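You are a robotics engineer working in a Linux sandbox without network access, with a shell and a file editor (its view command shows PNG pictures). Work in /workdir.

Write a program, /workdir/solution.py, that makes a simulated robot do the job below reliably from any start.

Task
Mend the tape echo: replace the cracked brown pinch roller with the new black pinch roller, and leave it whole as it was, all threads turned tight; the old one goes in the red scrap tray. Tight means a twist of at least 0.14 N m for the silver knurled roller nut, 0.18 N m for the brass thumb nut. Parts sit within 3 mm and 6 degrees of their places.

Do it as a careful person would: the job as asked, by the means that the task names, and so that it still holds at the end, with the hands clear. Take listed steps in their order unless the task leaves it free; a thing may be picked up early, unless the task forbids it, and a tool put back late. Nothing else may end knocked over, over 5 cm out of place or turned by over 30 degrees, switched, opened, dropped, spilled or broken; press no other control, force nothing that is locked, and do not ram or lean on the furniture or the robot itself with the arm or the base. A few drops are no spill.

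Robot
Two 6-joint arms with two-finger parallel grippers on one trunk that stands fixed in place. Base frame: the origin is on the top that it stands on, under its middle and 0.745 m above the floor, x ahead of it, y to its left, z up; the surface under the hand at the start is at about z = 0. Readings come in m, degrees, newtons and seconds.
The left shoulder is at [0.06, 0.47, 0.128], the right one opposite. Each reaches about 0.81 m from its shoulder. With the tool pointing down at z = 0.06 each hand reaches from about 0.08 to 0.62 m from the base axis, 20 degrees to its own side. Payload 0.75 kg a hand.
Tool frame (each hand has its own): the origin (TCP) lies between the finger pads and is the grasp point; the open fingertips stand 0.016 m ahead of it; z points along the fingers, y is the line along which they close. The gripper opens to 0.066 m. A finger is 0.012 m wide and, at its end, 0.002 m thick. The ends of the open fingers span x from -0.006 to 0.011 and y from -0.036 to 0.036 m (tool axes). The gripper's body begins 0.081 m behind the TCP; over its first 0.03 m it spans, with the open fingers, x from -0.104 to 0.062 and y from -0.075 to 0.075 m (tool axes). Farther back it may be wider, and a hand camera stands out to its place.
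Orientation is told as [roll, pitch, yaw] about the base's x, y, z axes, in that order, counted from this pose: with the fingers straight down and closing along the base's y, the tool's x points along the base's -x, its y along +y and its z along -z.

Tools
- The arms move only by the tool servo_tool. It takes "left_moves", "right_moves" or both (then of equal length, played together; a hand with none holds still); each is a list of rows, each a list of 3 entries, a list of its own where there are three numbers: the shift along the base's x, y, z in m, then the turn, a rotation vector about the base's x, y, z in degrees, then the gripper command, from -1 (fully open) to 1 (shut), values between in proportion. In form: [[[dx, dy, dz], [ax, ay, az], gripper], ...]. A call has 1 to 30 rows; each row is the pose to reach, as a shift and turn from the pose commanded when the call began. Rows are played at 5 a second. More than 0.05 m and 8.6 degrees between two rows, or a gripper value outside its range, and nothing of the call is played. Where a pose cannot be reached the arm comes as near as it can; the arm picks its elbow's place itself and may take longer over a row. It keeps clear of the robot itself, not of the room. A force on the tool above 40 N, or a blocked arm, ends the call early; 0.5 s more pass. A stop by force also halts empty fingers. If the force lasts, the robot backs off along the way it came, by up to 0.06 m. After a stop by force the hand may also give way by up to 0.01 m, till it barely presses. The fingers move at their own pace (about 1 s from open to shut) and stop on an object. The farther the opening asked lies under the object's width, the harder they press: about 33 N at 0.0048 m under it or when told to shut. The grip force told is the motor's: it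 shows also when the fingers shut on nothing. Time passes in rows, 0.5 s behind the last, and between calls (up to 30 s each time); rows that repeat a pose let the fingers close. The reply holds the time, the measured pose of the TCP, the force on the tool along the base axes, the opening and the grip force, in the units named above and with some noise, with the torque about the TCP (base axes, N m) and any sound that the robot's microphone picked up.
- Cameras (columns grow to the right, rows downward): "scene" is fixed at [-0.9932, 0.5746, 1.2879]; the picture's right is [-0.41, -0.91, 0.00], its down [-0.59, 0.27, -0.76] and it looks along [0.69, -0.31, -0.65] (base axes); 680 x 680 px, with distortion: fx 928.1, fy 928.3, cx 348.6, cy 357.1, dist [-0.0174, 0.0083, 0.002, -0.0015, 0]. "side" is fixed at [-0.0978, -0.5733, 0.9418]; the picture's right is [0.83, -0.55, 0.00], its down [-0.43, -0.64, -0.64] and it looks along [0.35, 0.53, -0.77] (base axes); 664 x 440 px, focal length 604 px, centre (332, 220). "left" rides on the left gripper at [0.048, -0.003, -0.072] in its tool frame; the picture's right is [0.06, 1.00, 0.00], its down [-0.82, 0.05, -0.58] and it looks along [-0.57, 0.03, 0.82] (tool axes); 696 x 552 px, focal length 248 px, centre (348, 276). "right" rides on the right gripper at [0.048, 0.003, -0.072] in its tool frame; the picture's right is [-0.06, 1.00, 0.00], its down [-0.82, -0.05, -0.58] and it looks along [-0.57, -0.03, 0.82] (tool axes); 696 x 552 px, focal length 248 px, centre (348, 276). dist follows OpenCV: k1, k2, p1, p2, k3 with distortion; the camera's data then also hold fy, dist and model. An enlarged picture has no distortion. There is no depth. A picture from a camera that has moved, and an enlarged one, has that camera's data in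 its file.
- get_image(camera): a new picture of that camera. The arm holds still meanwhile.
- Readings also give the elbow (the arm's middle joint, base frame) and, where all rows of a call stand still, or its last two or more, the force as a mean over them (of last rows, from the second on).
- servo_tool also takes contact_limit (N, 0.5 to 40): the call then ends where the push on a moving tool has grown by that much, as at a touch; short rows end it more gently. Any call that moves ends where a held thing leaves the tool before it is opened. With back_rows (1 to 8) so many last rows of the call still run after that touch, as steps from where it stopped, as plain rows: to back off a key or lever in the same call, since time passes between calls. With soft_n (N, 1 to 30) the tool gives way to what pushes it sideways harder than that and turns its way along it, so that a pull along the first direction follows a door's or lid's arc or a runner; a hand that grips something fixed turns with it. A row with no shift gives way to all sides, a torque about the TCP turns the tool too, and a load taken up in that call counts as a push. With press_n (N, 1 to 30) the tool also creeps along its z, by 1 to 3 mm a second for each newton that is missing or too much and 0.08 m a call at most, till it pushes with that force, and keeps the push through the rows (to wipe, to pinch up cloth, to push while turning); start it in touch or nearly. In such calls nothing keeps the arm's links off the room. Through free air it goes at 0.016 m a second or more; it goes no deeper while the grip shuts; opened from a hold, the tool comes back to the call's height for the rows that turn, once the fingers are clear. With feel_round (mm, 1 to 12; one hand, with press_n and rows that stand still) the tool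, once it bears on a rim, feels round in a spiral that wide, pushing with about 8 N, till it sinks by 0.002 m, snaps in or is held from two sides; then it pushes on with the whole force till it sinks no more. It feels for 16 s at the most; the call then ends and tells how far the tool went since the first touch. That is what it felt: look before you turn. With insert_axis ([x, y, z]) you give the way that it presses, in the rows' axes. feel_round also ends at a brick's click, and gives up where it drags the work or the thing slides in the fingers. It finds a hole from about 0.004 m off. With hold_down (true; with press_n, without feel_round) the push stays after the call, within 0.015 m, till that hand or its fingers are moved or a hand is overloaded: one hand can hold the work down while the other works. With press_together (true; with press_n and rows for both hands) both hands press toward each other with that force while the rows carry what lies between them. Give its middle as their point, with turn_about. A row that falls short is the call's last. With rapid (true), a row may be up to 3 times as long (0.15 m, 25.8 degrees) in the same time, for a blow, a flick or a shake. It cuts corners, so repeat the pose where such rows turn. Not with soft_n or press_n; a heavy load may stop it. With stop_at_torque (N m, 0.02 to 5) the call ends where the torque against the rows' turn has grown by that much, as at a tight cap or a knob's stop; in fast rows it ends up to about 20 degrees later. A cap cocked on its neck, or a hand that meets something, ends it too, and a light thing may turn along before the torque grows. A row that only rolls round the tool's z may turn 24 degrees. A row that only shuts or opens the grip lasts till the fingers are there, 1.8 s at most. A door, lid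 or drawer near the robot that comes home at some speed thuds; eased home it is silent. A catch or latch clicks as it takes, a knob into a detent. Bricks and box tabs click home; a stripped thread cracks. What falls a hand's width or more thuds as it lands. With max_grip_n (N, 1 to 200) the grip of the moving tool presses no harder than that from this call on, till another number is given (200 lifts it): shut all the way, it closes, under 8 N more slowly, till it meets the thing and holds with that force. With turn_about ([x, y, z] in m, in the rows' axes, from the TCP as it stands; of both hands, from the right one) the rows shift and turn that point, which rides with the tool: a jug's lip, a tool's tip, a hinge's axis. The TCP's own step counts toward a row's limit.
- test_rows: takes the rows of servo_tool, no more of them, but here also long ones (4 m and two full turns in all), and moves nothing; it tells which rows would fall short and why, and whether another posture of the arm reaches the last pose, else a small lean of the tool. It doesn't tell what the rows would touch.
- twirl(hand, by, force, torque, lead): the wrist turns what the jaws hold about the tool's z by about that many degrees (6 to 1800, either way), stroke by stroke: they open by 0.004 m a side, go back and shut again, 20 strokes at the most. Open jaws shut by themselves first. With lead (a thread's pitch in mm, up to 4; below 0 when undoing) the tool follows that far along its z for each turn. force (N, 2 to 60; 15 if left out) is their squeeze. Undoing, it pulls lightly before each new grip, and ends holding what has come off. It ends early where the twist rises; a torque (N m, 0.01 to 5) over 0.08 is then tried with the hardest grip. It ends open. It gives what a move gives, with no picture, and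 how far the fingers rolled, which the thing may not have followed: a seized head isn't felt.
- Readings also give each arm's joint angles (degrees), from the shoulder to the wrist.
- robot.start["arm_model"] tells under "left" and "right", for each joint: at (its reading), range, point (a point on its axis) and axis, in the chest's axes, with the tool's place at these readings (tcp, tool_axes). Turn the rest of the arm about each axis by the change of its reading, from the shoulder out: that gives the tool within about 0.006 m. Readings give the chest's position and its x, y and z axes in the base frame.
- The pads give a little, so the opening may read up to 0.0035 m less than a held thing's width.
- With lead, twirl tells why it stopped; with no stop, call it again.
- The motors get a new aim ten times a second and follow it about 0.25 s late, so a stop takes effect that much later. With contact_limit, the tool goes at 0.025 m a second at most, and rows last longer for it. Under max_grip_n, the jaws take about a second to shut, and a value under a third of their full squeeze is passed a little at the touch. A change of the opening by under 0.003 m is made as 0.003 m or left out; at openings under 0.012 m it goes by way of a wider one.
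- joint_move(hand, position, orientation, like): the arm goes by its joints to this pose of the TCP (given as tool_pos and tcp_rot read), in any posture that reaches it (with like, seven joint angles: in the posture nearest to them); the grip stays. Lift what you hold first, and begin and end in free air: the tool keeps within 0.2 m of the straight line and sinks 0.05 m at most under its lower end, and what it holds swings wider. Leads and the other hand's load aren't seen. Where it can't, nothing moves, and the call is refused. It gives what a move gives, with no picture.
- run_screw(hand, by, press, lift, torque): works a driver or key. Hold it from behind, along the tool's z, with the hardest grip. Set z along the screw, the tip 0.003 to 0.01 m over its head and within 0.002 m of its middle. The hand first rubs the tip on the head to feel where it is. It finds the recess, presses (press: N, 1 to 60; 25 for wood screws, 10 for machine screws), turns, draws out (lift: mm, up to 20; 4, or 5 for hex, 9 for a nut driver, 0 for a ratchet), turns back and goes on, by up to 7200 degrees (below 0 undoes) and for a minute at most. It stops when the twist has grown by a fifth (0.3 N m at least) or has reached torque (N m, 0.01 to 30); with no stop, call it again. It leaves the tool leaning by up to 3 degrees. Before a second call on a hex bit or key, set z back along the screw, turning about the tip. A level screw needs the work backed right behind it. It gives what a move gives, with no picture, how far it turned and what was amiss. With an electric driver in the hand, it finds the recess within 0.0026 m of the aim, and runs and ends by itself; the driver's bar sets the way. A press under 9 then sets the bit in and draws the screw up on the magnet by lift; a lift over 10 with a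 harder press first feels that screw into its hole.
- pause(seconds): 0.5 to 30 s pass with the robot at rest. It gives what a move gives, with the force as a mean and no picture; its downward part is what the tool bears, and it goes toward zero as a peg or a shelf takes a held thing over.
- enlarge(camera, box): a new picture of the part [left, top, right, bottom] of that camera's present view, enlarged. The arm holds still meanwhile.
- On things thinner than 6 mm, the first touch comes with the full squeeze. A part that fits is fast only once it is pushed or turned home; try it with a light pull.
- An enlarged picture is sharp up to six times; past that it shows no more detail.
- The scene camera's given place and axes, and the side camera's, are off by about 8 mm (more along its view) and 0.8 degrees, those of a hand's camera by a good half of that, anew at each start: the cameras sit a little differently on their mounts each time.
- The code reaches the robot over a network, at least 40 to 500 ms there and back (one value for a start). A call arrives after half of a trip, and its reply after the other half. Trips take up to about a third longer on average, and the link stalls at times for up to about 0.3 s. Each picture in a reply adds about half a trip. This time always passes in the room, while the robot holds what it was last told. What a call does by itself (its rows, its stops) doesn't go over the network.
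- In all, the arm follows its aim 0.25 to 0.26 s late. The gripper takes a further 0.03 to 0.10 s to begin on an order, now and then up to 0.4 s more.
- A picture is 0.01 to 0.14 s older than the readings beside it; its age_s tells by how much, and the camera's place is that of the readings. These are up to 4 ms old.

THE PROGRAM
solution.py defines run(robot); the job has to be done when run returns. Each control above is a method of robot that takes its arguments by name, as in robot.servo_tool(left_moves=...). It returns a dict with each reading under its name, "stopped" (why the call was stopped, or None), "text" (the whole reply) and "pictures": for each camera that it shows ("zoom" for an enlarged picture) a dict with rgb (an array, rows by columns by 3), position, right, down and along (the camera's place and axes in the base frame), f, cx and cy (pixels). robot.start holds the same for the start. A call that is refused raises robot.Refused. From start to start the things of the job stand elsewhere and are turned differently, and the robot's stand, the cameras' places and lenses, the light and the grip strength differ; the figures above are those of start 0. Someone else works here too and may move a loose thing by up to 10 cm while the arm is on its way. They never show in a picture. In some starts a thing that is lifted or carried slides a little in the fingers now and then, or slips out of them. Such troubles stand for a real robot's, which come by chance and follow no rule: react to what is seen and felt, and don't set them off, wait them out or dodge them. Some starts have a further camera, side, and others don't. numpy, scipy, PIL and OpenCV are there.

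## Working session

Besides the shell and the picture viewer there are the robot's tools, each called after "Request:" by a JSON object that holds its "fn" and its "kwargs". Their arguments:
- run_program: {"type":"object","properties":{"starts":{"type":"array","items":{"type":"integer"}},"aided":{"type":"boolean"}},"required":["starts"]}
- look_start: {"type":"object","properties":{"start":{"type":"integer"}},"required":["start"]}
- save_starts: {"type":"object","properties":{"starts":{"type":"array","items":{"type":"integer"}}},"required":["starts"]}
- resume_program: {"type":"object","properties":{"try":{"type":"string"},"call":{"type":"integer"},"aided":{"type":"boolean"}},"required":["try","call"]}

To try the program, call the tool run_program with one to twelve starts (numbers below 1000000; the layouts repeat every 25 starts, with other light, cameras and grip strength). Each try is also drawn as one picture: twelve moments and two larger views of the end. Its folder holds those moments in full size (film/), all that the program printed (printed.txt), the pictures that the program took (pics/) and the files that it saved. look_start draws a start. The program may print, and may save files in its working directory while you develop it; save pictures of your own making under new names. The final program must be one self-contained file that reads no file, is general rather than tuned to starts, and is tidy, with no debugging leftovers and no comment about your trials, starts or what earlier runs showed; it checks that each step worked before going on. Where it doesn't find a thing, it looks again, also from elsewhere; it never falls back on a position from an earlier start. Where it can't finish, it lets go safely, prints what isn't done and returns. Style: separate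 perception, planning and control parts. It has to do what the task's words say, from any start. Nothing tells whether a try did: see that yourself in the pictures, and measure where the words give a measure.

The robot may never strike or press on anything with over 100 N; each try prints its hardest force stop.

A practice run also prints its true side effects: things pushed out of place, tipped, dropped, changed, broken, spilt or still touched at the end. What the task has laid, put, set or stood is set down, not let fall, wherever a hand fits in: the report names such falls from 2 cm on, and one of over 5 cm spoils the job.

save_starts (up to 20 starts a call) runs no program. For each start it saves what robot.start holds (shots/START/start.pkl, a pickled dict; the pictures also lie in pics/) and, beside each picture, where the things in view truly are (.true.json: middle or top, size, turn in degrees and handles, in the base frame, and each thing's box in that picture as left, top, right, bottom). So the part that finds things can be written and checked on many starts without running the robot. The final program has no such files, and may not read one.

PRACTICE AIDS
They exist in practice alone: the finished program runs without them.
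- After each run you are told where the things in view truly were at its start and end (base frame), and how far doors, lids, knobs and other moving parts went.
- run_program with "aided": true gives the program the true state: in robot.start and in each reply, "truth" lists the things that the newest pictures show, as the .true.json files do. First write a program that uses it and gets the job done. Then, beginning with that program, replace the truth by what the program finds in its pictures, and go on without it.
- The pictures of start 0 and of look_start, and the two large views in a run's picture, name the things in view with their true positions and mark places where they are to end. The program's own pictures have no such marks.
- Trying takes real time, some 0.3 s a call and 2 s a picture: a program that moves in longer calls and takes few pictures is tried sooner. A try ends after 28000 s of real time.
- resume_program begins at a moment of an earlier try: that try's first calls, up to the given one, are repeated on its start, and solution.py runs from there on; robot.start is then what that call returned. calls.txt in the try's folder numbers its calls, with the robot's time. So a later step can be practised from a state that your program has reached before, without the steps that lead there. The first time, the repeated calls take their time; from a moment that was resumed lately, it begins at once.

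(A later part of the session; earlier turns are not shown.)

```bash
cd /workdir && cat src/a_head.py src/e_plan.py src/h_job.py
```

```text
"""Mend the tape echo: swap its pinch roller and close it up again."""
import re
from copy import copy
from functools import partial

import cv2
import numpy as np
from scipy.optimize import least_squares
from scipy.spatial.transform import Rotation

# ======================================================================
# Geometry
# ======================================================================

FINGERS_DOWN = np.diag([-1.0, 1.0, -1.0])


def pose(position=(0, 0, 0), rotation=None):
    matrix = np.eye(4)
    matrix[:3, 3] = position
    if rotation is not None:
        matrix[:3, :3] = rotation
    return matrix


def turn(rotvec):
    return Rotation.from_rotvec(rotvec).as_matrix()


def rotvec(matrix):
    return Rotation.from_matrix(matrix[:3, :3]).as_rotvec()


def flat_pose(position, yaw):
    return pose(position, turn([0, 0, yaw]))


def down_pose(position, yaw, pitch=0.0):
    """A tool pose with the fingers down; a pitch swings them back under the camera."""
    return pose(position, turn([0, 0, yaw]) @ turn([0, pitch, 0]) @ FINGERS_DOWN)


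def yaw_of(matrix):
    return np.arctan2(-matrix[0, 1], matrix[1, 1])


def levelled(matrix):
    return flat_pose(matrix[:3, 3], yaw_of(matrix))


def lean_of(matrix):
    """The angle between a pose's z axis and the vertical line."""
    return np.arccos(min(1.0, abs(matrix[2, 2])))


def inv(matrix):
    return np.linalg.inv(matrix)


def carry(matrix, points):
    return np.asarray(points, float) @ matrix[:3, :3].T + matrix[:3, 3]


def twist(goal, now):
    """The shift and the rotation vector that take one pose to another."""
    return np.r_[goal[:3, 3] - now[:3, 3], rotvec(goal[:3, :3] @ now[:3, :3].T)]


def twisted(matrix, step):
    return pose(matrix[:3, 3] + step[:3], turn(step[3:]) @ matrix[:3, :3])


def raised(matrix, height):
    return pose(matrix[:3, 3] + [0, 0, height], matrix[:3, :3])


def backed(tool, distance):
    """A tool pose drawn back along the fingers."""
    return tool @ pose((0, 0, -distance))


def at_height(matrix, height):
    return raised(matrix, height - matrix[2, 3])


def grid(xs, ys, step, z=0.0):
    x, y = np.meshgrid(*[np.arange(low, high + step / 2, step) for low, high in (xs, ys)], indexing="ij")
    return np.stack([x.ravel(), y.ravel(), np.full(x.size, z)], 1)


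def norm(vector):
    return float(np.linalg.norm(vector))


def wrap(angle):
    return (angle + np.pi) % (2 * np.pi) - np.pi


# ======================================================================
# Planning: grips, places and ways that are clear and within reach
# ======================================================================

SPARE = 0.014              # how much wider than a part the fingers open
GRIP_HEIGHT = 0.018        # the TCP above a disc's lower face
LID_PITCH = np.radians(20)  # lets the camera see the deck's front edge past the held lid

# Places on the deck's top where a disc can wait: clear of the lid, and under it.
OUTER_SLOTS = ((-0.085, -0.060), (-0.085, -0.110))
INNER_SLOTS = ((-0.043, 0.028), (0.040, 0.028), (-0.043, -0.075), (0.040, -0.075), (-0.043, 0.075),
               (0.040, 0.075), (-0.030, 0.113), (0.030, 0.113), (0.030, -0.113))


def grips(part):
    """The ways to hold a part: tool poses in its frame, each with its cost."""
    if isinstance(part, Lid):
        middle = (0, 0, part.height + 0.012)
        return [(down_pose(middle, yaw, pitch) @ pose((-0.003, 0, -0.008)), cost)
                for yaw, pitch, cost in ((0, LID_PITCH, 0), (0, 0, 3), (0, -0.4, 4), (np.pi, -LID_PITCH, 5))]
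    if isinstance(part, Box):
        return [(down_pose((0, 0, part.height - 0.004), yaw, pitch), 6 * abs(pitch))
                for yaw in (np.pi / 2, -np.pi / 2) for pitch in (0, 0.3, -0.3)]
    ways = []
    for pitch in np.radians(np.arange(-48, 49, 12)):
        tool = down_pose((0, 0, part.height / 2), 0, pitch) @ pose((-0.004 * (pitch != 0), 0, 0))
        for higher in np.arange(0, part.height - 0.0095, 0.004):
            lowest = carry(tool, BLADE_TIP)[:, 2].min()
            tool = backed(tool, (GRIP_HEIGHT - FINGERTIP + higher - lowest) / np.cos(pitch))
            ways += [(flat_pose((0, 0, 0), yaw) @ tool, 1.5 * (pitch != 0) + abs(pitch) + 200 * higher)
                     for yaw in np.radians(np.arange(0, 360, 10))]
    return ways


def best_tool(hand, options, part, place, bench, roll=0.0):
    """Of tool poses with costs at a part's place, the cheapest that is clear and within reach, with its cost."""
    tools = np.array([tool for tool, _ in options])
    opening = min(part.width + SPARE, FULL_OPENING)
    points = np.vstack([gripper_points(opening), WRIST]) @ tools[:, :3, :3].transpose(0, 2, 1) + tools[:, None, :3, 3]
    solids = [solid for solid in bench.solids(part) if solid.gaps(tools[0, :3, 3])[0] < 0.2] or [DECK_BODY]
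    beside = np.linalg.norm(points - tools[:, None, :3, 3], axis=2) < 0.05
    floor = np.where(beside, carry(place, part.hull())[:, 2].min() + 0.0005, 0.012)
    free = (clearance(points, solids) > 0.0005) & (points[..., 2] > floor).all(1)
    crowding = np.clip(1 - clearance(points + [0, 0, 0.006], solids) / 0.0075, 0, 1)
    costs = [cost + 1.5 * lean_of(tool) + 3 * crowded + 0.2 * abs(hand.roll_at(tool) - roll)
             for (tool, cost), crowded in zip(options, crowding)]
    best = None
    for k in np.argsort(costs):
        tool = tools[k]
        if best and costs[k] >= best[1]:
            break
        if free[k] and tool[2, 2] < -np.cos(np.radians(50)):
            approach = np.vstack([points[k] - back * tool[:3, 2] for back in (0.015, 0.03, 0.05)])
            room = min(hand.room_at(raised(tool, up), opening) for up in (0, 0.02))
            if room > 0 and clearance(approach, solids) > 0:
                cost = costs[k] + 500 * max(0.007 - room, 0)
                best = (tool, cost) if not best or cost < best[1] else best
    return best


def plan_grip(hand, part, place, bench, shunned=(), roll=0.0):
    """How to take a part at a pose, away from the tool poses at which that has failed."""
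    options = [(place @ grip, cost) for grip, cost in grips(part)]
    for failed in shunned:
        options = [(tool, cost + 2 * (tool[:3, 1] @ failed[:3, 1]) ** 8) for tool, cost in options]
    return best_tool(hand, options, part, place, bench, roll)


def plan_put(hand, place, bench, roll=0.0):
    """How to hold the load so that it is just above a pose; a disc may lie turned any way."""
    yaws = np.radians(np.arange(0, 360, 15)) if isinstance(hand.load, Disc) else [0]
    lowest = carry(inv(hand.held), gripper_points(hand.load.width + SPARE))[:, 2].min()
    options = [(place @ flat_pose((0, 0, max(0.003, 0.002 - lowest)), yaw) @ inv(hand.held), 0) for yaw in yaws]
    return best_tool(hand, options, hand.load, place, bench, roll)


def free_slots(part, bench):
    """The places on the deck where a disc can wait without being in the way."""
    needs_lid_on = part in bench.thumb_nuts or bench.lid.at_home
    places = [pose((*slot, DECK_TOP)) for slot in OUTER_SLOTS + (() if needs_lid_on else INNER_SLOTS)]
    others = [other for other in bench.parts if other is not part and other.pose is not None]
    return [place for place in places
            if all(other.gaps(place[:3, 3])[0] > part.radius + 0.012 or other.top < DECK_TOP for other in others)]


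def table_spots(hand, part, bench):
    """Poses on the bare table that have room for a part, the handiest first."""
    places = hand.shoulder * [1, 1, 0] + grid((-0.52, 0.52), (-0.52, 0.52), 0.012)
    distance = np.linalg.norm((places - hand.shoulder)[:, :2], axis=1)
    places = places[(distance > 0.2) & (distance < 0.5) & (bench.table.room_at(places) > part.extent.min())]
    others = [other for other in bench.parts if other is not part and other.pose is not None]
    inside = grid(*np.outer(part.extent, (-1, 1)), 0.012)
    spots = []
    for yaw in np.radians([0, 20, -20, 45, -45, 70, -70]) if isinstance(part, Box) else [0]:
        points = places[:, None] + carry(flat_pose((0, 0, 0), yaw), inside)
        room = bench.table.room_at(points).min(1)
        for other in others + [DECK_BODY]:
            wanted = 0.045 if other is bench.new_roller else 0.015
            room = np.minimum(room, other.gaps(points)[0].min(1) - wanted)
        cost = np.linalg.norm(places, axis=1) + 0.03 * abs(yaw) + 12 * np.clip(0.035 - room, 0, 1)
        spots += [(cost[k], flat_pose(places[k], yaw)) for k in np.flatnonzero(room > 0.008)]
    return [spot for _, spot in sorted(spots, key=lambda spot: spot[0])[:300:5]]


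def hinders(hand, part, place, bench):
    """Whether a part laid at a place would make the new roller harder to take."""
    roller = bench.new_roller
    if part is roller or roller.pose is None or roller.on_pins:
        return False
    before, after = [plan_grip(hand, roller, roller.pose, state) for state in (bench, bench.supposing(part, place))]
    return bool(before) and (not after or after[1] > before[1] + 0.3)


def plan_rest(hand, part, bench):
    """Where to lay the load aside so that the same hand can take it again, with ease if that can be."""
    slots = free_slots(part, bench) if isinstance(part, Disc) else []
    slots.sort(key=lambda place: norm(place[:3, 3] - hand.position) + 0.1 * (tuple(place[:2, 3]) in OUTER_SLOTS))
    makeshifts = []
    for places in (lambda: slots, lambda: table_spots(hand, part, bench)):
        for place in places():
            again = plan_put(hand, place, bench) and plan_grip(hand, part, place, bench)
            if again:
                if again[1] < 2.2 and not hinders(hand, part, place, bench):
                    return place
                makeshifts.append(place)
    return makeshifts[0] if makeshifts else None


def plan_handover(giver, taker, part, bench):
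    """The place on the deck where one hand best leaves its load for the other."""
    offers = []
    for place in free_slots(part, bench):
        put = plan_put(giver, place, bench)
        grip = put and plan_grip(taker, part, place, bench)
        if grip:
            offers.append((put[1] + grip[1] + 3 * norm(place[:3, 3] - taker.shoulder), place))
    return min(offers, key=lambda offer: offer[0])[1] if offers else None


def plan_view(hand, target, height, side):
    """A pose from which the camera, so high above a point, sees it clear of the fingers; or None.

    side is the angle by which the hand is turned out of the arm's plane.
    """
    bearing = hand.bearing(target)
    upright = down_pose((0, 0, 0), bearing + side)[:3, :3]
    clear = upright @ [-0.15, 0, 1]
    for short in sorted(np.arange(-0.2, 0.3, 0.02), key=abs):
        sight = np.array([short * np.cos(bearing), short * np.sin(bearing), -height])
        rotation = Rotation.align_vectors([sight], [clear])[0].as_matrix() @ upright
        view = pose(target - sight - rotation @ hand.mount[:3, 3], rotation)
        if hand.reaches(view):
            return view
    return None


def clear_height(hand, start, goal, bench):
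    """How high the TCP has to be for the gripper and its load to pass over everything between two poses.

    On a long way a load gets more room, since it may slide in the fingers.
    """
    points = gripper_points(hand.span)
    if hand.load:
        points = np.vstack([points, carry(hand.held, hand.load.hull()), hand.held[:3, 3]])
    leg = twist(goal, start)
    is_long = norm(leg[:2]) > 0.04
    rolled = hand.roll_at(goal) - hand.joints[5]
    if abs(rolled) > np.pi:
        spins = [-rolled * share for share in np.linspace(0, 1, 40)]
        tools = [twisted(start, np.r_[leg[:3] * k / 39, 0, 0, spin]) for k, spin in enumerate(spins)]
    else:
        tools = [twisted(start, leg * share) for share in np.linspace(0, 1, 12 + int(norm(leg[:2]) / 0.01))]
    swept = np.vstack([carry(at_height(tool, 0), points) for tool in tools])
    floor = np.full(len(swept), 0.035 if is_long else -0.01)
    for solid in bench.solids():
        near = solid.gaps(swept * [1, 1, 0] + [0, 0, solid.position[2]])[0] < 0.012
        floor[near] = np.maximum(floor[near], solid.top)
    return (floor - swept[:, 2]).max() + (0.022 if is_long and hand.load else 0.009)


def passing_height(hand, goal, bench):
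    """The height at which to go to a goal, allowing for the lean that the arm's reach demands up there."""
    height = clear_height(hand, hand.pose, goal, bench)
    ends = [hand.eased(at_height(end, max(height, end[2, 3]))) for end in (hand.pose, goal)]
    return max(height, clear_height(hand, *ends, bench))

# ======================================================================
# The job
# ======================================================================

ATTEMPTS = 9


class Repair:
    """The steps of the repair. One hand works at a time, and each step can be begun again after a setback."""

    def __init__(self, robot):
        self.setbacks = (Setback, robot.Refused)
        self.bench = Bench()
        self.right, self.left = Worker(robot, "right", self.bench), Worker(robot, "left", self.bench)
        self.busy = self.right

    def steps(self):
        bench = self.bench
        upper = [*bench.thumb_nuts, bench.lid, bench.cover, bench.roller_nut, bench.spacer]
        return ([("find the tape echo", self.find_deck), ("find the new roller", self.survey_right),
                 ("find the scrap tray", self.survey_left)]
                + [(f"take off the {part.name}", partial(self.set_aside, part)) for part in upper]
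                + [("put the old roller in the scrap tray", self.scrap_old_roller)]
                + [(f"fit the {part.name}", partial(self.fit, part)) for part in [bench.new_roller] + upper[::-1]]
                + [("take the hands away", self.finish)])

    def attempt(self, *actions):
        """Does some actions, freeing the hand and beginning again after each setback."""
        for again in range(ATTEMPTS):
            try:
                if again:
                    self.busy.back_off()
                for action in actions:
                    action()
                return True
            except self.setbacks as setback:
                print(f"Setback: {setback}")
        return False

    def give_up(self):
        """Lays down what is held and takes the hand away."""
        self.attempt(self.busy.lay_aside)
        self.attempt(self.busy.rest)

    # ---- sharing the work between the hands

    def other(self, worker):
        return self.left if worker is self.right else self.right

    def fitter(self, part):
        """The hand that takes a part off its pins and puts it on: the right one, but for a nut far to the left."""
        left, right = (norm(part.home[:3, 3] - worker.hand.shoulder) for worker in (self.left, self.right))
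        return self.left if part in self.bench.thumb_nuts and left < right - 0.03 else self.right

    def turn_to(self, worker):
        if worker is not self.busy:
            self.busy.rest()
            self.busy = worker
        return worker

    def locate(self, part):
        """Searches for a part whose place is not known, with the busy hand and then with the other."""
        if part.pose is None and not self.busy.search(part):
            if self.busy.hand.load or not self.turn_to(self.other(self.busy)).search(part):
                raise Setback(f"the {part.name} is not in sight")

    def regain_deck(self):
        """Searches for the deck if it was not seen where it stood; a load that blocks the view is laid down."""
        worker, idle = self.busy, self.other(self.busy).hand
        if not worker.astray:
            return
        if isinstance(worker.hand.load, Box):
            worker.lay_aside()
        before = worker.hand.frame
        worker.search_deck(worker.views_of((0, 0, DECK_TOP), 0.26))
        shift = at_height(levelled(worker.hand.frame @ inv(before)), 0)
        if norm(shift[:3, 3]) > 0.015 or abs(yaw_of(shift)) > 0.06:
            idle.frame = shift @ idle.frame
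            self.bench.follow_deck(shift)

    def fetch(self, worker, part):
        """Gets a part into a worker's hand, by way of the other hand where that is needed."""
        helper = self.other(worker)
        if part not in (worker.hand.load, helper.hand.load):
            self.locate(part)
            if part.on_pins:
                direct = worker is self.fitter(part)
            else:
                direct = worker.can_take(part) or not helper.can_take(part)
            self.turn_to(worker if direct else helper).take(part)
        if helper.hand.load is part:
            place = plan_handover(helper.hand, worker.hand, part, self.bench)
            if place is None:
                raise Setback(f"there is no place to hand over the {part.name}")
            helper.put(place)
            self.locate(part)
            self.turn_to(worker).take(part)

    def fetch_square(self, worker, part):
        """Fetches a part; a disc that sits askew in the fingers is laid down flat and taken again."""
        self.fetch(worker, part)
        if isinstance(part, Disc):
            worker.travel(raised(worker.hand.pose, 0.02))
            worker.observe()
            if not worker.holds_square:
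                self.set_aside(part)
                self.fetch(worker, part)

    # ---- the steps

    def find_deck(self):
        right, left = self.right, self.left
        right.find_mount()
        left.find_mount()
        left.rest()
        right.search_deck([right.lookout(place) for place in LOOKOUTS["right"]])
        right.calibrate([down_pose(place, right.hand.bearing(np.array(place)) - np.radians(roll))
                         for place, roll in GAUGING_VIEWS])

    def survey_right(self):
        right, roller = self.turn_to(self.right), self.bench.new_roller
        right.survey(roller, 3)
        if roller.pose is None and not right.search(roller):
            raise Setback("the new roller is not in sight")

    def survey_left(self):
        left = self.turn_to(self.left)
        left.hand.frame = self.right.hand.frame
        views = left.views_of((-0.02, 0.02, DECK_TOP), 0.26)
        left.search_deck(views)
        left.calibrate(views[1:])
        left.survey(self.bench.tray, 2)
        self.bench.leaflet.pose = find_leaflet(self.bench, left.hand.frame)
        self.locate(self.bench.tray)

    def set_aside(self, part):
        self.fetch(self.fitter(part), part)
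        self.busy.lay_aside()
        self.locate(part)

    def scrap_old_roller(self):
        left, roller, tray = self.left, self.bench.old_roller, self.bench.tray
        self.fetch(left, roller)
        if tray.pose is not None:
            left.travel(left.hand.eased(down_pose(tray.position + [0, 0, 0.13], left.hand.bearing(tray.position))))
            left.see(tray)
        self.locate(tray)
        left.put(raised(tray.pose, tray.FLOOR))
        self.locate(roller)
        if not tray.holds(roller):
            raise Setback("the old roller is not in the tray")

    def fit(self, part):
        worker = self.fitter(part)
        if part is not self.busy.hand.load:
            self.locate(part)
        if not (isinstance(part, Nut) and part.on_thread):
            self.fetch_square(worker, part)
        self.turn_to(worker).install(part)

    def finish(self):
        self.busy.rest()


def run(robot):
    repair = Repair(robot)
    steps = repair.steps()
    for done, (_, step) in enumerate(steps):
        if not repair.attempt(repair.regain_deck, step):
            repair.give_up()
            print("Not done: " + "; ".join(name for name, _ in steps[done:]))
            return
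    print("Done: the tape echo has its new pinch roller, and the old one is in the scrap tray.")
```

```bash
cd /workdir && cat src/b_edges.py rep.py t98.py t95.py src/drop.py ed.py tr.sh
```

```text
# ======================================================================
# Perception: fitting edge models to pictures
# ======================================================================

def line(start, end, step=0.004, trim=0.003):
    """Samples along a straight edge, as rows of point and tangent."""
    start, end = np.array(start, float), np.array(end, float)
    length = norm(end - start)
    tangent = (end - start) / length
    along = np.linspace(trim, length - trim, max(2, int(length / step)))
    return np.hstack([start + along[:, None] * tangent, np.tile(tangent, (len(along), 1))])


def outline(x0, x1, y0, y1, z, step=0.004, trim=0.003):
    corners = [(x0, y0, z), (x1, y0, z), (x1, y1, z), (x0, y1, z)]
    return np.vstack([line(corners[i - 1], corners[i], step, trim) for i in range(4)])


def ring(centre, radius, count=32):
    angle = np.arange(count) * 2 * np.pi / count
    radial = np.stack([np.cos(angle), np.sin(angle), 0 * angle], 1)
    return np.hstack([centre + radius * radial, np.cross([0, 0, 1.0], radial)])


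def carry_edges(matrix, edges):
    return np.hstack([carry(matrix, edges[:, :3]), edges[:, 3:] @ matrix[:3, :3].T])


class Picture:
    """A picture, its camera, and a mask of the pixels that show the room."""

    def __init__(self, data):
        self.rgb = np.asarray(data["rgb"])
        self.image = cv2.GaussianBlur(self.rgb.astype(np.float32), (0, 0), 0.7)
        self.f = float(data["f"])
        self.centre = np.array([data["cx"], data["cy"]]) - 0.5
        u, _, v = np.linalg.svd(np.array([data["right"], data["down"], data["along"]]).T)
        self.told = pose(data["position"], u @ v)
        self.camera = self.told
        self.clear = np.zeros(self.rgb.shape[:2], np.uint8)
        self.clear[4:-4, 4:-4] = 1

    def pixels(self, seen):
        """Pixels of points given in the camera's frame."""
        return seen[..., :2] / np.maximum(seen[..., 2:], 1e-3) * self.f + self.centre

    def project(self, points):
        return self.pixels(carry(inv(self.camera), points))

    def shows(self, pixels, mask=None):
        mask = self.clear if mask is None else mask
        index = np.round(pixels).astype(int)
        return mask[index[..., 1].clip(0, mask.shape[0] - 1), index[..., 0].clip(0, mask.shape[1] - 1)] > 0

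    def colour_at(self, points):
        pixels = self.project(points)
        colours = self.sample(self.image, pixels[None])[0]
        return np.median(colours[self.shows(pixels)] if self.shows(pixels).any() else colours, 0)

    def cover(self, points, margin=4):
        """Masks the convex hull of some points."""
        hull = cv2.convexHull(self.project(points).clip(-20000, 20000).astype(np.int32))
        cv2.fillConvexPoly(self.clear, hull, 0)
        cv2.polylines(self.clear, [hull], True, 0, 2 * margin)

    def sample(self, image, pixels):
        pixels = pixels.astype(np.float32)
        return cv2.remap(image, pixels[..., 0], pixels[..., 1], cv2.INTER_LINEAR)

    def edge_field(self, blur):
        """Edge strength by direction (doubled angle), evened out between strong and faint edges."""
        image = cv2.GaussianBlur(self.image, (0, 0), 0.7)
        gx, gy = cv2.Sobel(image, -1, 1, 0) / 8, cv2.Sobel(image, -1, 0, 1) / 8
        xx, xy, yy = (gx * gx).sum(2), (gx * gy).sum(2), (gy * gy).sum(2)
        weight = self.clear / (xx + yy + 9)
        return cv2.GaussianBlur(np.dstack([(xx - yy) * weight, 2 * xy * weight]), (0, 0), blur) * blur

    def edges_near(self, pixels, normals, reach):
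        """The offset along each normal to the best edge within reach, and that edge's contrast."""
        steps = np.arange(-reach - 1, reach + 1.01, 0.5)
        sideways = normals[:, ::-1] * [-1, 1]
        profile = sum(self.sample(self.image, (pixels + k * sideways)[:, None] + steps[:, None] * normals[:, None])
                      for k in (-1.2, 0, 1.2)) / 3
        slope = np.linalg.norm(profile[:, 2:] - profile[:, :-2], axis=2)
        before, here, after, steps = slope[:, :-2], slope[:, 1:-1], slope[:, 2:], steps[2:-2]
        merit = ((here > before) & (here >= after)) * np.sqrt(here) * np.exp(-0.5 * (steps / reach) ** 2)
        best = (np.arange(len(pixels)), merit.argmax(1))
        bend = np.minimum(before[best] - 2 * here[best] + after[best], -1e-6)
        fraction = np.clip(0.5 * (before[best] - after[best]) / bend, -1, 1)
        return steps[best[1]] + 0.5 * fraction, np.where(merit[best] > 0, here[best], 0)


class Fit:
    """Fits a model's pose in the camera's frame to the edges of a picture.

    model(eye) gives the edge samples that can be seen from a point of the model's frame.
    spread is the uncertainty of the guess: shifts along and turns about the model's axes,
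    the turns taken about the pivot.
    """

    def __init__(self, picture, model, guess, spread, pivot=(0, 0, 0)):
        self.picture, self.model, self.guess = picture, model, guess
        self.spread, self.pivot = np.array(spread, float), np.array(pivot, float)
        self.state = np.zeros(6)
        self.matched, self.share, self.covariance = 0, 0.0, np.diag(self.spread ** 2)

    @property
    def pose(self):
        rotation = turn(self.state[3:])
        return self.guess @ pose(self.pivot + self.state[:3] - rotation @ self.pivot, rotation)

    @property
    def place(self):
        """The model's pose in the frame in which the camera is given."""
        return self.picture.camera @ self.pose

    def _pixels(self, points, states):
        rotations = Rotation.from_rotvec(states[:, 3:]).as_matrix()
        moved = (points - self.pivot) @ rotations.transpose(0, 2, 1) + self.pivot + states[:, None, :3]
        return self.picture.pixels(carry(self.guess, moved))

    def _samples(self):
        placed = self.pose
        edges = self.model(inv(placed)[:3, 3])
        seen = carry(placed, edges[:, :3])
        pixels = self.picture.pixels(seen)
        tangents = self.picture.pixels(carry(placed, edges[:, :3] + 1e-4 * edges[:, 3:])) - pixels
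        tangents /= np.linalg.norm(tangents, axis=1)[:, None] + 1e-12
        keep = (seen[:, 2] > 0.02) & self.picture.shows(pixels)
        return edges[keep, :3], pixels[keep], tangents[keep, ::-1] * [1, -1]

    def search(self, blurs=(4, 4, 3, 3, 2, 2, 1.4, 1.4, 1, 1), crowd=600):
        """Looks for the best pose all over the spread, by evolving a crowd of poses."""
        points, _, normals = self._samples()
        if len(points) < 8:
            return self
        facing = np.stack([normals[:, 0] ** 2 - normals[:, 1] ** 2, 2 * normals[:, 0] * normals[:, 1]], 1)
        random = np.random.default_rng(0)
        states = random.normal(size=(4 * crowd, 6)) * self.spread
        fields = {blur: self.picture.edge_field(blur) for blur in set(blurs)}
        for blur in blurs:
            merit = (self.picture.sample(fields[blur], self._pixels(points, states)) * facing).sum(2)
            merit = merit.clip(0).mean(1) - 0.003 * ((states / self.spread) ** 2).sum(1)
            best = states[np.argsort(-merit)[:crowd // 8]]
            a, b, c = best[random.integers(len(best), size=(3, crowd))]
            states = np.vstack([best, a + 0.5 * (b - c) + 0.02 * self.spread * random.normal(size=(crowd, 6))])
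        self.state = best[0]
        return self

    def refine(self, reaches=(4, 3, 2)):
        """Snaps the model onto the nearest edges and counts the samples that found one."""
        prior = np.diag(self.spread ** -2.0)
        for reach in reaches:
            points, pixels, normals = self._samples()
            expected = len(points)
            if expected < 8:
                self.matched, self.share = 0, 0.0
                return self
            offsets, contrast = self.picture.edges_near(pixels, normals, reach)
            keep = contrast > 2.5
            points, normals, found = points[keep], normals[keep], (pixels + offsets[:, None] * normals)[keep]
            for step in range(6):
                probes = self.state + np.vstack([np.zeros(6), 1e-6 * np.eye(6)])
                misses = ((self._pixels(points, probes) - found) * normals).sum(2)
                miss, slope = misses[0], (misses[1:] - misses[0]).T / 1e-6
                weight = (1 + (miss / max(0.7, 0.6 * reach * 0.7 ** step)) ** 2) ** -2 * 2
                information = slope.T @ (slope * weight[:, None]) + prior
                self.state = self.state - np.linalg.solve(information, slope.T @ (weight * miss) + prior @ self.state)
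        self.matched = int((abs(miss) < 1.0).sum())
        self.share = self.matched / expected
        self.covariance = inv(information)
        return self

    @property
    def doubt(self):
        """How uncertain the pivot's place is after the fit."""
        return float(np.sqrt(np.trace(self.covariance[:3, :3])))

"""offline replay: current sources + a run's checkpoints and pictures"""
from ana import *
import sys, time
__name__='rep'
exec(''.join(open('src/'+f).read() for f in ['a_head.py','b_edges.py','c_models.py','d_find.py','e_plan.py','f_hand.py','g_work.py','h_job.py']))
class U(pickle.Unpickler):
    def persistent_load(s,i): return None if i=='robot' else globals()[i]
def ck(run,k,leaflet=False):
    n,job=U(open(f"{run}/ck{k}.pkl","rb")).load()
    for w in (job.left,job.right):
        w.hand.sounds=set(); w.fixed_at=getattr(w,"fixed_at",np.inf)
        if not hasattr(w.hand.arm,"senses") and w is job.right: w.hand.arm.senses=np.ones(6)
    if leaflet and not hasattr(job.bench,"leaflet"):
        b=job.bench; b.leaflet=Bench().leaflet; b.parts.append(b.leaflet); b.leaflet.pose=find_leaflet(b,job.right.hand.frame)
    return n,job
_logs={}
def log_of(run):
    if run not in _logs: _logs[run]={n:(name,kw,r) for n,name,kw,r in load_log(run)}
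    return _logs[run]
def picture_at(run,n,hand,masked=True):
    L=log_of(run); k=n
    while k in L and hand.side+'_tool_pos' not in L[k][2]: k-=1
    if k not in L: k=0
    hand._take(L[k][2])
    c,p=list(L[n][2]['pictures'].items())[0]
    pic=Picture(dict(p,rgb=rgb(p)))
    if c!='zoom': pic.camera=hand.pose@hand.mount
    else:
        k=n
        while 'zoom' in L[k][2]['pictures']: k-=1
        main=list(L[k][2]['pictures'].values())[0]
        pic.camera=hand.pose@hand.mount@inv(Picture(dict(main,rgb=np.zeros((9,9,3),np.uint8))).told)@pic.told
    return hand._masked(pic) if masked else pic
def mm(tw): return np.round(np.r_[tw[:3]*1000,np.degrees(tw[3:])],1)
def crop(pic,point,half,scale,pts=None):
    c=np.round(pic.project(point)).astype(int)
    M=np.array([[scale,0,-(c[0]-half-.5)*scale-.5],[0,scale,-(c[1]-half-.5)*scale-.5]],float)
    im=cv2.warpAffine(pic.rgb[:,:,::-1].copy(),M,(2*half*scale,2*half*scale),flags=cv2.INTER_CUBIC)
    if pts is not None:
        for q in pic.project(pts)@M[:,:2].T+M[:,2]: cv2.circle(im,tuple(np.round(q).astype(int)),1,(0,255,0),-1)
    return im
from rep import *
import re,glob
def ratio(pic,lid,place):
    hp=carry(place,grid((-.003,.003),(-.02,.02),.003,lid.height+lid.HANDLE_HEIGHT))
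    tp=carry(place,lid.face[:,:3]*[.7,.7,1])
    h=pic.colour_at(hp); t=pic.colour_at(tp)
    return h[1]/t[1], t[1]/t[0], t[1]/t[2], pic.shows(pic.project(hp)).mean()
out=[]
for run in sorted(glob.glob('runs/03[456]_*')):
    tr=open(run+'/trace.txt').read().splitlines(); k=0; got=[]
    for l in tr:
        m=re.search(r'CHECKPOINT (\d+)',l)
        if m: k=int(m[1])
        m=re.match(r'(\d+) \d+s +_note lid \((\S+) (\S+) (\S+) y(\S+) l(\S+)\)',l)
        if m and float(m[6])<3: got.append((k,int(m[1]),flat_pose(np.array([float(m[i]) for i in (2,3,4)])/1e3,np.radians(float(m[5])))))
    row=[]
    for k,n,T in got[:6]:
        _,job=ck(run,k); lid=job.bench.lid
        pic=picture_at(run,n,job.right.hand)
        f=fit_in(pic,lid.model,T,[.005,.005,.004,.04,.04,.04],(0,0,lid.height),COARSE[4:])
        if f.share>.8: r=ratio(pic,lid,f.place); row.append(r); out.append(r)
    _logs.clear()
    print(run[5:],np.round(np.array(row)[:,0],2).tolist(),np.round(np.array(row)[:,1].min(),2),np.round(np.array(row)[:,2].min(),2))
o=np.array(out); print(o.min(0),o.max(0))
from rep import *
run='runs/036_start118'
n,job=ck(run,5); w=job.right; b=job.bench; h=w.hand
h._take(log_of(run)[171][2]); b.lid.pose=None; b.lid.last_pose=raised(b.lid.home,0.09)
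for n in (176,178,181,183,185,187,189,405,431):
    pic=picture_at(run,n,h); t=time.time()
    fits=[f for g in likely_poses(pic,b.lid,b,h.position,0.3) for f in telling_fits(pic,b.lid,g)]
    fits.sort(key=lambda f:-f.share)
    print(n,'%.1fs'%(time.time()-t),[(np.round(f.place[:3,3]*1e3).tolist(),round(f.share,2),f.matched) for f in fits[:4]])

# dev only: lets the load fall now and then, to test the recovery
ATTEMPTS=6
_D=dict(rng=None,at=None,done=set(),step=0)
_tu=Hand.take_up
def _take_up(h,part):
    _tu(h,part)
    if _D['rng'] is None: _D['rng']=np.random.default_rng(int(abs(sum(DEV.start['right_tool_pos']))*1e4)+DROPSEED)
    r=_D['rng']; key=(_D['step'],); _D['at']=None
    if key not in _D['done'] and r.random()<(P_BOX if isinstance(part,Box) else P_DISC):
        _D['at']=r.uniform(*DROP_RANGE); _D['left']=_D['at']
    _D['done'].add(key)
Hand.take_up=_take_up
_pl=Hand.play
def _play(h,steps,may_stop=False,**o):
    if h.load and _D['at'] is not None and len(steps)>3:
        pts=np.array([np.zeros(3)]+[s[:3] for s in steps]); cum=np.cumsum(np.linalg.norm(np.diff(pts,axis=0),axis=1))
        if cum[-1]>_D['left']:
            k=max(0,int(np.argmax(cum>_D['left']))-1); _D['at']=None
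            wide=float(np.clip(1-2*(h.opening+0.005)/FULL_OPENING,-1,1)); part=steps[:k+1]+[steps[min(k+1,len(steps)-1)]]*2
            rows=[[s[:3].tolist(),np.degrees(s[3:]).tolist(),h.command if i<k else wide] for i,s in enumerate(part)]
            r=h._take(h.robot.servo_tool(**{h.side+'_moves':rows})); h.aim,h.adrift=h.easy_aim,True
            DEV.note('DROP',h.load.name,_pp(h.pose@h.held))
            _pl(h,[np.zeros(6)]); raise Setback('regripped')
        _D['left']-=cum[-1]
    return _pl(h,steps,may_stop,**o)
Hand.play=_play
_at=Repair.attempt
def _attempt(j,*a):
    _D['step']+=1; _D['at']=None
    return _at(j,*a)
Repair.attempt=_attempt
def _truth_after(r,n,w,p,T):
    t=[x for x in (DEV.truth or [])]
    return None
DROPSEED=0; P_BOX=1.0; P_DISC=0.55; DROP_RANGE=(0.02,0.13); NPRINT=0
def sub(f,a,b,cnt=1):
    s=open('/workdir/src/'+f).read(); assert s.count(a)>=1,(f,a)
    assert cnt==0 or s.count(a)==1,(f,a,'many')
    open('/workdir/src/'+f,'w').write(s.replace(a,b))
#!/bin/bash
# tr.sh run from to [exclude regex]
awk -v a=$2 -v b=$3 '$1+0>=a && $1+0<=b' runs/$1/trace.txt | grep -Ev "${4:-^$}" | cut -c1-175
```

```bash
cd /workdir && sed -i 's/    _logs.clear()/    log_of.__globals__["_logs"].clear()/' t98.py && time python3 t98.py 2>&1 | tail -45
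```

```text
034_start50 [0.74, 0.64, 0.32, 0.35, 0.26, 0.76] 0.77 1.17
034_start53 [0.7, 0.54, 0.6, 0.58, 0.5, 0.71] 1.03 1.13
034_start56 [0.87, 0.81, 0.52, 0.47, 0.31, 0.92] 0.79 1.26
034_start57 [0.59, 0.52, 0.53, 0.55, 0.45] 1.08 1.22
034_start58 [0.79, 0.58, 0.48, 0.48, 0.29, 0.75] 0.89 1.22
034_start60 [0.78, 0.62, 0.76, 0.78, 0.72, 0.79] 1.08 1.12
034_start61 [0.88, 0.82, 0.79, 0.77, 0.62, 0.91] 0.86 1.17
034_start63 [0.65, 0.54] 0.86 1.22
034_start65 [0.57, 0.44, 0.52, 0.54, 0.43, 0.55] 0.87 1.21
034_start67 [0.9, 0.79, 0.58, 0.59, 0.52, 0.94] 0.87 1.11
034_start68 [0.58, 0.6, 0.64, 0.59, 0.46, 0.58] 0.93 1.29
034_start69 [0.82, 0.71, 0.73, 0.73, 0.6, 0.83] 1.1 1.25
035_start76 [0.86, 0.89, 0.88, 0.81, 0.86] 1.12 1.11
035_start77 [0.95, 0.79, 0.49, 0.49, 0.46, 0.9] 0.81 1.18
035_start78 [0.9, 0.79, 0.9, 0.88, 0.91, 0.91] 1.09 1.17
035_start79 [0.94, 0.78, 0.84, 0.74, 0.72, 0.94] 0.99 1.27
035_start80 [0.87, 0.8, 0.57, 0.57, 0.57, 0.87] 0.9 1.17
035_start84 [0.88, 0.87, 0.64, 0.66, 0.56, 0.85] 0.94 1.16
035_start85 [0.89, 0.8, 0.88, 0.85, 0.88, 0.87] 1.15 1.18
035_start87 [0.9, 0.86, 0.59, 0.59, 0.5, 0.91] 0.92 1.18
035_start88 [0.81, 0.73, 0.87, 0.86, 0.81, 0.81] 1.14 1.19
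035_start89 [0.82, 0.75, 0.69, 0.61, 0.61, 0.81] 1.03 1.2
035_start91 [0.82, 0.73, 0.54, 0.55, 0.49, 0.81] 0.88 1.1
035_start93 [0.79, 0.59, 0.77, 0.84, 0.71, 0.66] 1.02 1.25
036_start100 [0.91, 0.86, 0.57, 0.57, 0.57, 0.92] 0.78 1.18
036_start103 [0.83, 0.68, 0.52, 0.52, 0.41, 0.83] 0.87 1.13
036_start106 [0.92, 0.87, 0.47, 0.47, 0.44, 0.93] 0.87 1.24
036_start107 [0.98, 0.89, 0.83, 0.88, 0.8, 1.05] 0.97 1.19
036_start108 [0.93, 0.77, 0.46, 0.44, 0.41, 0.89] 0.88 1.14
036_start110 [0.84, 0.74, 0.88, 0.85, 0.85, 0.85] 1.14 1.15
036_start111 [0.68, 0.57, 0.56, 0.54, 0.52, 0.69] 1.07 1.22
036_start113 [0.87, 0.77, 0.7, 0.66, 0.61, 0.89] 0.94 1.17
036_start115 [0.88, 0.82, 0.72, 0.71, 0.69, 0.7] 0.87 1.2
036_start117 [0.92, 0.86, 0.44, 0.5, 0.48, 0.91] 0.89 1.25
036_start118 [0.9, 0.82] 0.95 1.21
036_start119 [0.97, 0.92, 0.65, 0.62, 0.64, 0.97] 0.87 1.19
[0.2591 0.7721 1.1007 1.    ] [1.047  1.3011 1.5284 1.    ]
real	0m45.452s
user	0m43.223s
sys	0m1.908s
```

```bash
cd /workdir && cat src/f_hand.py
```

```text
# ======================================================================
# Control: one arm, its true pose and its motions
# ======================================================================

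ROW_TURN = np.radians(6)
ROLL_RANGE = np.radians(170)
HARDEST_PUSH = 35          # N, a little under the force at which the robot stops


class Setback(Exception):
    """Something went wrong that a new attempt may mend."""


class Kinematics:
    """The arm's six turning joints, from the model that the robot tells.

    The left arm mirrors the right one; its angles are counted so that both turn the same way.
    """

    JOINTS = [0, 1, 3, 4, 5, 6]

    def __init__(self, start, side):
        model = start["arm_model"][side]
        chest = pose(start["chest position"], np.array(start["chest axes"]).T)
        self.senses = np.array([-1, 1, 1, -1, 1, -1]) if side == "left" else np.ones(6)
        axes = np.array(model["axis"])[self.JOINTS] @ chest[:3, :3].T * self.senses[:, None]
        self.axes = axes / np.linalg.norm(axes, axis=1)[:, None]
        self.points = carry(chest, np.array(model["point"])[self.JOINTS])
        self.rest = self.angles(model["at"])
        self.limits = np.sort([self.angles(ends) for ends in np.transpose(model["range"])], axis=0).T
        self.limits[5] = -np.inf, np.inf
        self.tool = chest @ pose(model["tcp"], Rotation.from_matrix(np.array(model["tool_axes"]).T).as_matrix())
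        self.shoulder = self.points[1]

    def angles(self, readings):
        return np.radians(readings)[self.JOINTS] * self.senses

    def forward(self, joints):
        """The tool's pose and the Jacobian."""
        chain, points, axes = np.eye(4), [], []
        for point, axis, rotation in zip(self.points, self.axes, turn(self.axes * (joints - self.rest)[:, None])):
            points.append(carry(chain, point))
            axes.append(chain[:3, :3] @ axis)
            chain = chain @ pose(point - rotation @ point, rotation)
        tool = chain @ self.tool
        return tool, np.hstack([np.cross(axes, tool[:3, 3] - np.array(points)), axes]).T

    def inverse(self, goal, joints):
        """The joint angles near the given ones that come closest to a pose."""
        for _ in range(40):
            tool, jacobian = self.forward(joints)
            step = np.linalg.solve(jacobian.T @ jacobian + 1e-5 * np.eye(6), jacobian.T @ twist(goal, tool))
            joints = np.clip(joints + step / max(1, abs(step).max() / 0.4), *self.limits.T)
            if abs(step).max() < 1e-5:
                break
        return joints


class Friction:
    """Learns, joint by joint, the command's lead at which the joint is at ease (its sag) and the play around that.

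    Both grow with the lever by which the arm's weight bears on the joint.
    """

    SAG = np.radians([0, -1.13, -0.37, 0, 0, 0])
    PLAY = np.radians([0.17, 1.01, 0.44, 0.12, 0.19, 0.18])
    LEVER = np.array([0, 0.4, 0.28, 0, 0, 0])
    GROWTH = np.radians([(0, 0), (-3.35, 1.65), (-2, 1), (0, 0), (0, 0), (0, 0)])

    def __init__(self, arm):
        self.arm = arm
        self.state = np.stack([self.SAG, self.PLAY], 1)
        self.covariance = np.array([np.diag([(0.4 * play) ** 2, (0.25 * play) ** 2]) for play in self.PLAY])

    def _at(self, joints):
        return self.state + self.GROWTH * (abs(self.arm.forward(joints)[1][2]) - self.LEVER)[:, None]

    def lead(self, joints, push=0.0):
        sag, play = self._at(joints).T
        return sag + push * np.clip(play, 0.3 * self.PLAY, 2.5 * self.PLAY)

    def forget(self, share):
        self.covariance[:, 0, 0] += (share * self.PLAY) ** 2

    def learn(self, joints, push, lead):
        """Takes in the leads at which the joints that were pushed one way came to rest."""
        expected = self._at(joints)
        for j in np.flatnonzero(push):
            covariance, sense = self.covariance[j], np.array([1.0, push[j]])
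            covariance += np.diag([(0.06 * self.PLAY[j]) ** 2, (0.03 * self.PLAY[j]) ** 2])
            gain = covariance @ sense / (sense @ covariance @ sense + (0.15 * self.PLAY[j]) ** 2)
            self.state[j] += gain * (lead[j] - sense @ expected[j])
            covariance -= np.outer(gain, sense @ covariance)


class Hand:
    """One arm. Its poses are true ones in the deck's frame: the readings corrected by what its camera saw."""

    def __init__(self, robot, side):
        self.robot, self.side = robot, side
        self.arm = Kinematics(robot.start, side)
        self.friction = Friction(self.arm)
        self.offsets = np.zeros(6)      # true joint angles less their readings
        self.frame = np.eye(4)          # takes the robot's base frame to the deck's
        self.command = -1.0
        self.load, self.held = None, np.eye(4)
        self.sounds = set()
        self._take(robot.start)
        self.aim, self.adrift = self.read, True
        self.told_mount = inv(self.read) @ Picture(robot.start["pictures"][side]).told
        self.mount = self.told_mount

    # ---- readings

    def _take(self, reply):
        self.reply = reply
        self.sounds.update(re.findall(r"\w+", str(reply.get("heard", ""))))
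        rotation = Rotation.from_euler("xyz", self._reading("tcp_rot"), degrees=True).as_matrix()
        self.read = pose(self._reading("tool_pos"), rotation @ FINGERS_DOWN)
        self.joints = self.arm.inverse(self.read, self.arm.angles(self._reading("joint angles")))
        return reply

    def _reading(self, name):
        return self.reply[f"{self.side}_{name}"]

    @property
    def opening(self):
        return self._reading("gripper_width")

    @property
    def unloaded(self):
        return norm(self.force) < 6

    @property
    def force(self):
        """The force on the tool along the deck's axes."""
        return self.frame[:3, :3] @ self._reading("ft_force")

    @property
    def torque(self):
        """The twist that the hand exerts in the sense that turns a nut on."""
        return -np.dot(self._reading("moment"), self.read[:3, 2])

    @property
    def modelled(self):
        """The pose in the base frame that the readings and the joints' offsets give."""
        return self.arm.forward(self.joints + self.offsets)[0]

    @property
    def pose(self):
        return self.frame @ self.modelled

    @property
    def position(self):
        return self.pose[:3, 3]

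    @property
    def shoulder(self):
        return carry(self.frame, self.arm.shoulder)

    @property
    def lead(self):
        """How far each joint's command lies ahead of the joint."""
        return self.arm.inverse(self.aim, self.joints) - self.joints

    @property
    def easy_aim(self):
        """The command that just holds the arm where it is."""
        return self.arm.forward(self.joints + self.friction.lead(self.joints))[0]

    # ---- reach

    def _joints_for(self, goal, near):
        return self.arm.inverse(inv(self.frame) @ goal, near + self.offsets) - self.offsets

    def bearing(self, place):
        return np.arctan2(*(place[:2] - self.shoulder[:2])[::-1])

    def roll_at(self, goal):
        """About the angle of the wrist's last joint at a pose."""
        return wrap(self.bearing(goal[:3, 3]) - yaw_of(goal))

    @property
    def span(self):
        """The wider of the fingers' opening and the opening that they are about to take."""
        return max(self.opening, (1 - self.command) / 2 * FULL_OPENING)

    def room_at(self, goal, opening):
        """The room between the gripper and the robot's body at a pose; none if the joints cannot take that pose."""
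        bearing = wrap(self.bearing(goal[:3, 3]) - yaw_of(self.frame))
        joints = self._joints_for(goal, np.array([bearing, 0, 1.4, 0, 1.5, self.roll_at(goal)]))
        miss = twist(goal, self.frame @ self.arm.forward(joints + self.offsets)[0])
        inside = (joints > self.arm.limits[:, 0] + 0.03) & (joints < self.arm.limits[:, 1] - 0.03)
        if not (norm(miss[:3]) < 0.001 and norm(miss[3:]) < 0.01 and inside.all() and joints[2] > np.radians(17)
                and abs(wrap(joints[5])) <= ROLL_RANGE):
            return 0.0
        gripper = carry(self.arm.forward(joints + self.friction.lead(joints))[0], gripper_points(opening))
        return clearance(gripper, ROBOT_BODY)

    def reaches(self, goal):
        return self.room_at(goal, self.span) > 0

    def eased(self, goal):
        """A pose in free air, with the fingers swung outward as far as the arm's reach demands."""
        bearing = self.bearing(goal[:3, 3])
        for angle in np.radians(np.arange(0, 46, 3)):
            leaning = twisted(goal, np.r_[0, 0, 0, angle * np.sin(bearing), -angle * np.cos(bearing), 0])
            if self.reaches(leaning):
                return leaning
        return goal

    @property
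    def focus(self):
        """The point in the tool's frame that has to be right: the fingertips, or the mouth of the load."""
        return carry(self.held, self.load.mouth) if self.load else np.array([0, 0, FINGERTIP])

    def error(self, goal):
        """The twist to a goal, its shift taken at the focus."""
        return twist(goal @ pose(self.focus), self.pose @ pose(self.focus))

    def miss(self, goal):
        """The distance to a goal, with height and turns counting for less than sideways shifts."""
        lever = self.load.half.max() if self.load else 0.03
        return norm(self.error(goal) * [1, 1, 0.3, 0.005, 0.005, lever])

    # ---- pictures

    def look(self, masked=True):
        picture = Picture(self.robot.get_image(camera=self.side)["pictures"][self.side])
        picture.camera = self.pose @ self.mount
        return self._masked(picture) if masked else picture

    def enlarge(self, picture, point, times):
        """An enlarged picture of what the newest picture shows around a point."""
        size = np.array(picture.clear.shape[::-1])
        corner = np.clip(picture.project(point) - size / times / 2, 0, size - size / times)
        box = [int(edge) for edge in np.r_[corner, corner + size / times]]
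        close = Picture(self.robot.enlarge(camera=self.side, box=box)["pictures"]["zoom"])
        close.camera = picture.camera @ inv(picture.told) @ close.told
        return self._masked(close)

    def _masked(self, picture):
        for hull in finger_hulls(self.opening):
            picture.cover(carry(self.pose, hull))
        return picture

    # ---- motions

    def play(self, steps, may_stop=False, **options):
        """Plays rows, given as twists from the commanded pose, and keeps track of that pose."""
        rows = [[step[:3].tolist(), np.degrees(step[3:]).tolist(), self.command] for step in steps]
        stop = self._take(self.robot.servo_tool(**{f"{self.side}_moves": rows}, **options))["stopped"]
        if stop or "out of reach" in self.reply["text"]:
            self.aim, self.adrift = self.easy_aim, True
        else:
            self.aim = twisted(self.aim, steps[-1])
        if self.load and self.opening < self.load.width - 0.005:
            lost = self.unload()
            lost.forget()
            raise Setback(f"the {lost.name} slipped out of the fingers")
        if stop and not may_stop:
            raise Setback(stop)
        return stop

    def anchor(self):
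        """Makes the commanded pose known again, by commanding one outright. For free air only."""
        angles = np.round(Rotation.from_matrix(self.easy_aim[:3, :3] @ FINGERS_DOWN).as_euler("xyz", degrees=True), 1)
        position = np.round(self.easy_aim[:3, 3], 4)
        self._take(self.robot.joint_move(hand=self.side, position=position.tolist(), orientation=angles.tolist(),
                                         like=self._reading("joint angles")))
        self.aim = pose(position, Rotation.from_euler("xyz", angles, degrees=True).as_matrix() @ FINGERS_DOWN)
        self.adrift = False

    def move(self, *goals, speed=0.035, learn=True):
        """Goes along straight legs, by so many metres a row, leading each joint through its friction."""
        path, here = [self.joints], self.pose
        for goal in goals:
            if len(path) > 1:
                path.append(path[-1])
            path += self._leg(here, goal, path[-1], speed)
            here = goal
        self._follow(path, learn)

    def _leg(self, start, goal, joints, speed):
        """The joint angles along a straight leg, with the wrist rolling the way that its range allows."""
        leg, marks = twist(goal, start), [joints]
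        count = int(np.ceil(max(norm(leg[:3]) / speed, norm(leg[3:]) / ROW_TURN, 1e-6)))
        for k in range(1, count + 1):
            marks.append(self._joints_for(twisted(start, leg * k / count), marks[-1]))
        marks = np.array(marks)
        detour = np.clip(wrap(marks[-1, 5]), -ROLL_RANGE, ROLL_RANGE) - marks[-1, 5]
        marks[:, 5] += np.linspace(0, detour, count + 1)
        rows = max(count, int(np.ceil((2 * np.pi - norm(leg[3:])) / ROW_TURN))) if abs(detour) > np.pi else count
        at = np.linspace(0, count, rows + 1)[1:]
        return list(np.stack([np.interp(at, np.arange(count + 1), joint) for joint in marks.T], 1))

    def _follow(self, path, learn):
        steps = np.diff(path, axis=0)
        pushes = np.sign(steps) * (abs(steps) > np.radians(0.03))
        aims = [joints + self.friction.lead(joints, push) for joints, push in zip(path[1:], pushes)]
        peak = aims[-1]
        aims += [peak, peak, path[-1] + self.friction.lead(path[-1])]
        while aims:
            steps, here = [], self.aim
            for aim in (self.arm.forward(joints)[0] for joints in aims[:26]):
                gap = twist(aim, here)
                count = int(np.ceil(max(norm(gap[:3]) / 0.049, norm(gap[3:]) / np.radians(8.4), 1e-6)))
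                steps += [twist(twisted(here, gap * k / count), self.aim) for k in range(1, count + 1)]
                here = aim
                aims.pop(0)
                if len(steps) >= 26:
                    break
            self.play(steps)
        self.friction.forget(min(0.3, 0.5 * abs(path[-1] - path[0]).max()))
        if learn and self.unloaded and (abs(path[-1] - self.joints) < self.friction.PLAY + 0.005).all():
            self.friction.learn(self.joints, pushes[-1], peak - self.joints)

    def nudge(self, goal, slack=0.0, learn=True, relax=True):
        """Takes a small step to a goal: up or down by the shoulder, sideways by the wrist with its little friction."""
        error = (self.error(goal).reshape(2, 3) @ self.frame[:3, :3]).ravel()
        tool, jacobian = self.arm.forward(self.joints + self.offsets)
        jacobian[:3] += np.cross(jacobian[3:].T, tool[:3, :3] @ self.focus).T
        rows, used = ([0, 1, 2, 5], [1, 3, 4, 5]) if abs(error[2]) > slack else ([0, 1, 5], [3, 4, 5])
        step = np.zeros(6)
        step[used] = 0.9 * np.linalg.lstsq(jacobian[np.ix_(rows, used)], error[rows], rcond=0.05)[0]
        push = np.sign(step) * (abs(step) > np.radians([0, 0.03, 0, 0.04, 0.04, 0.15]))
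        before, kept = self.joints, self.joints + self.lead
        peak, easy = [np.where(push, before + step + self.friction.lead(before, way), kept) for way in (push, 0)]
        self.play([twist(self.arm.forward(aim)[0], self.aim) for aim in (peak, peak, peak, easy if relax else peak)])
        if learn and self.unloaded:
            stuck = (self.joints - before) * push < np.minimum(0.2 * abs(step), np.radians(0.04))
            self.friction.learn(before, push, peak - self.joints + stuck * push * np.radians(0.15))

    def settle(self, goal, tolerance=0.0004, tries=5):
        """Brings the tool to a goal that is near."""
        for _ in range(tries):
            error = self.error(goal)
            if norm(error[:3]) > 0.004 or norm(error[3:5]) > np.radians(1.3):
                self.move(goal, speed=0.012)
            elif self.miss(goal) > tolerance:
                self.nudge(goal, 2 * tolerance)
            else:
                break

    def advance(self, shift, step=0.005, overshoot=0.0):
        """Goes by a shift in steps so short that the soft arm presses only lightly on what it meets.

        Gives the distance that was left when it was held up.
        """
        start, length = self.pose, norm(shift)
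        way, done, stalls = np.asarray(shift) / length, 0.0, 0
        while done < length - 0.0007 and stalls < (2 if length - done > 0.0015 else 1):
            wanted = min(done + step, length + overshoot) + 0.002 * stalls
            goal = twisted(start, np.r_[way * wanted, 0, 0, 0])
            if length < 0.008 or step < 0.0035:
                self.nudge(goal, learn=False)
            else:
                self.move(goal, speed=0.004, learn=False)
            before, done = done, (self.position - start[:3, 3]) @ way
            share = (done - before) / (wanted - before)
            if share < 0.5 and self.force @ way < -10:
                break
            stalls = stalls + 1 if share < 0.25 else 0
        return length - done

    def bear_down(self, depth):
        """Leans on what is under the hand, so that it follows that far down if it gives way."""
        self.nudge(raised(self.pose, -depth), learn=False, relax=False)

    def press_till(self, sound):
        """Pushes straight down, harder step by step, and then eases off; gives whether the sound was heard."""
        start = self.aim
        while sound not in self.sounds and self.force[2] < HARDEST_PUSH and (start - self.aim)[2, 3] < 0.04:
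            force = np.array(self._reading("ft_force"))
            step = np.r_[0.0003 * force[:2], -0.004 if force[2] < 15 else -0.0015, 0, 0, 0]
            if self.play([step] * 2, may_stop=True):
                return sound in self.sounds
        self.play([twist(start, self.aim)] * 2)
        return sound in self.sounds

    def roll(self, to, rate=23.5, wait=0, lift=0.0, **options):
        """Turns the wrist's last joint, and nothing else, to an angle in degrees."""
        by = np.radians(to) - self.joints[5] - self.lead[5]
        count = max(1, int(np.ceil(abs(by) / np.radians(rate))))
        steps = [np.r_[0, 0, lift, self.aim[:3, 2] * by] * k / count for k in range(1, count + 1)]
        return self.play([np.zeros(6)] * wait + steps, **options)

    # ---- the fingers

    def open_to(self, opening):
        """Sets the opening that the fingers take with the next motion."""
        self.command = float(np.clip(1 - 2 * opening / FULL_OPENING, -1, 1))

    def grip(self, opening, force=None):
        self.open_to(opening)
        self.play([np.zeros(6)], **({"max_grip_n": force} if force else {}))

    def take_up(self, part):
        self.load, self.held = part, inv(self.pose) @ part.pose
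        part.forget()

    def unload(self):
        part, self.load = self.load, None
        part.pose = self.pose @ self.held
        return part
```

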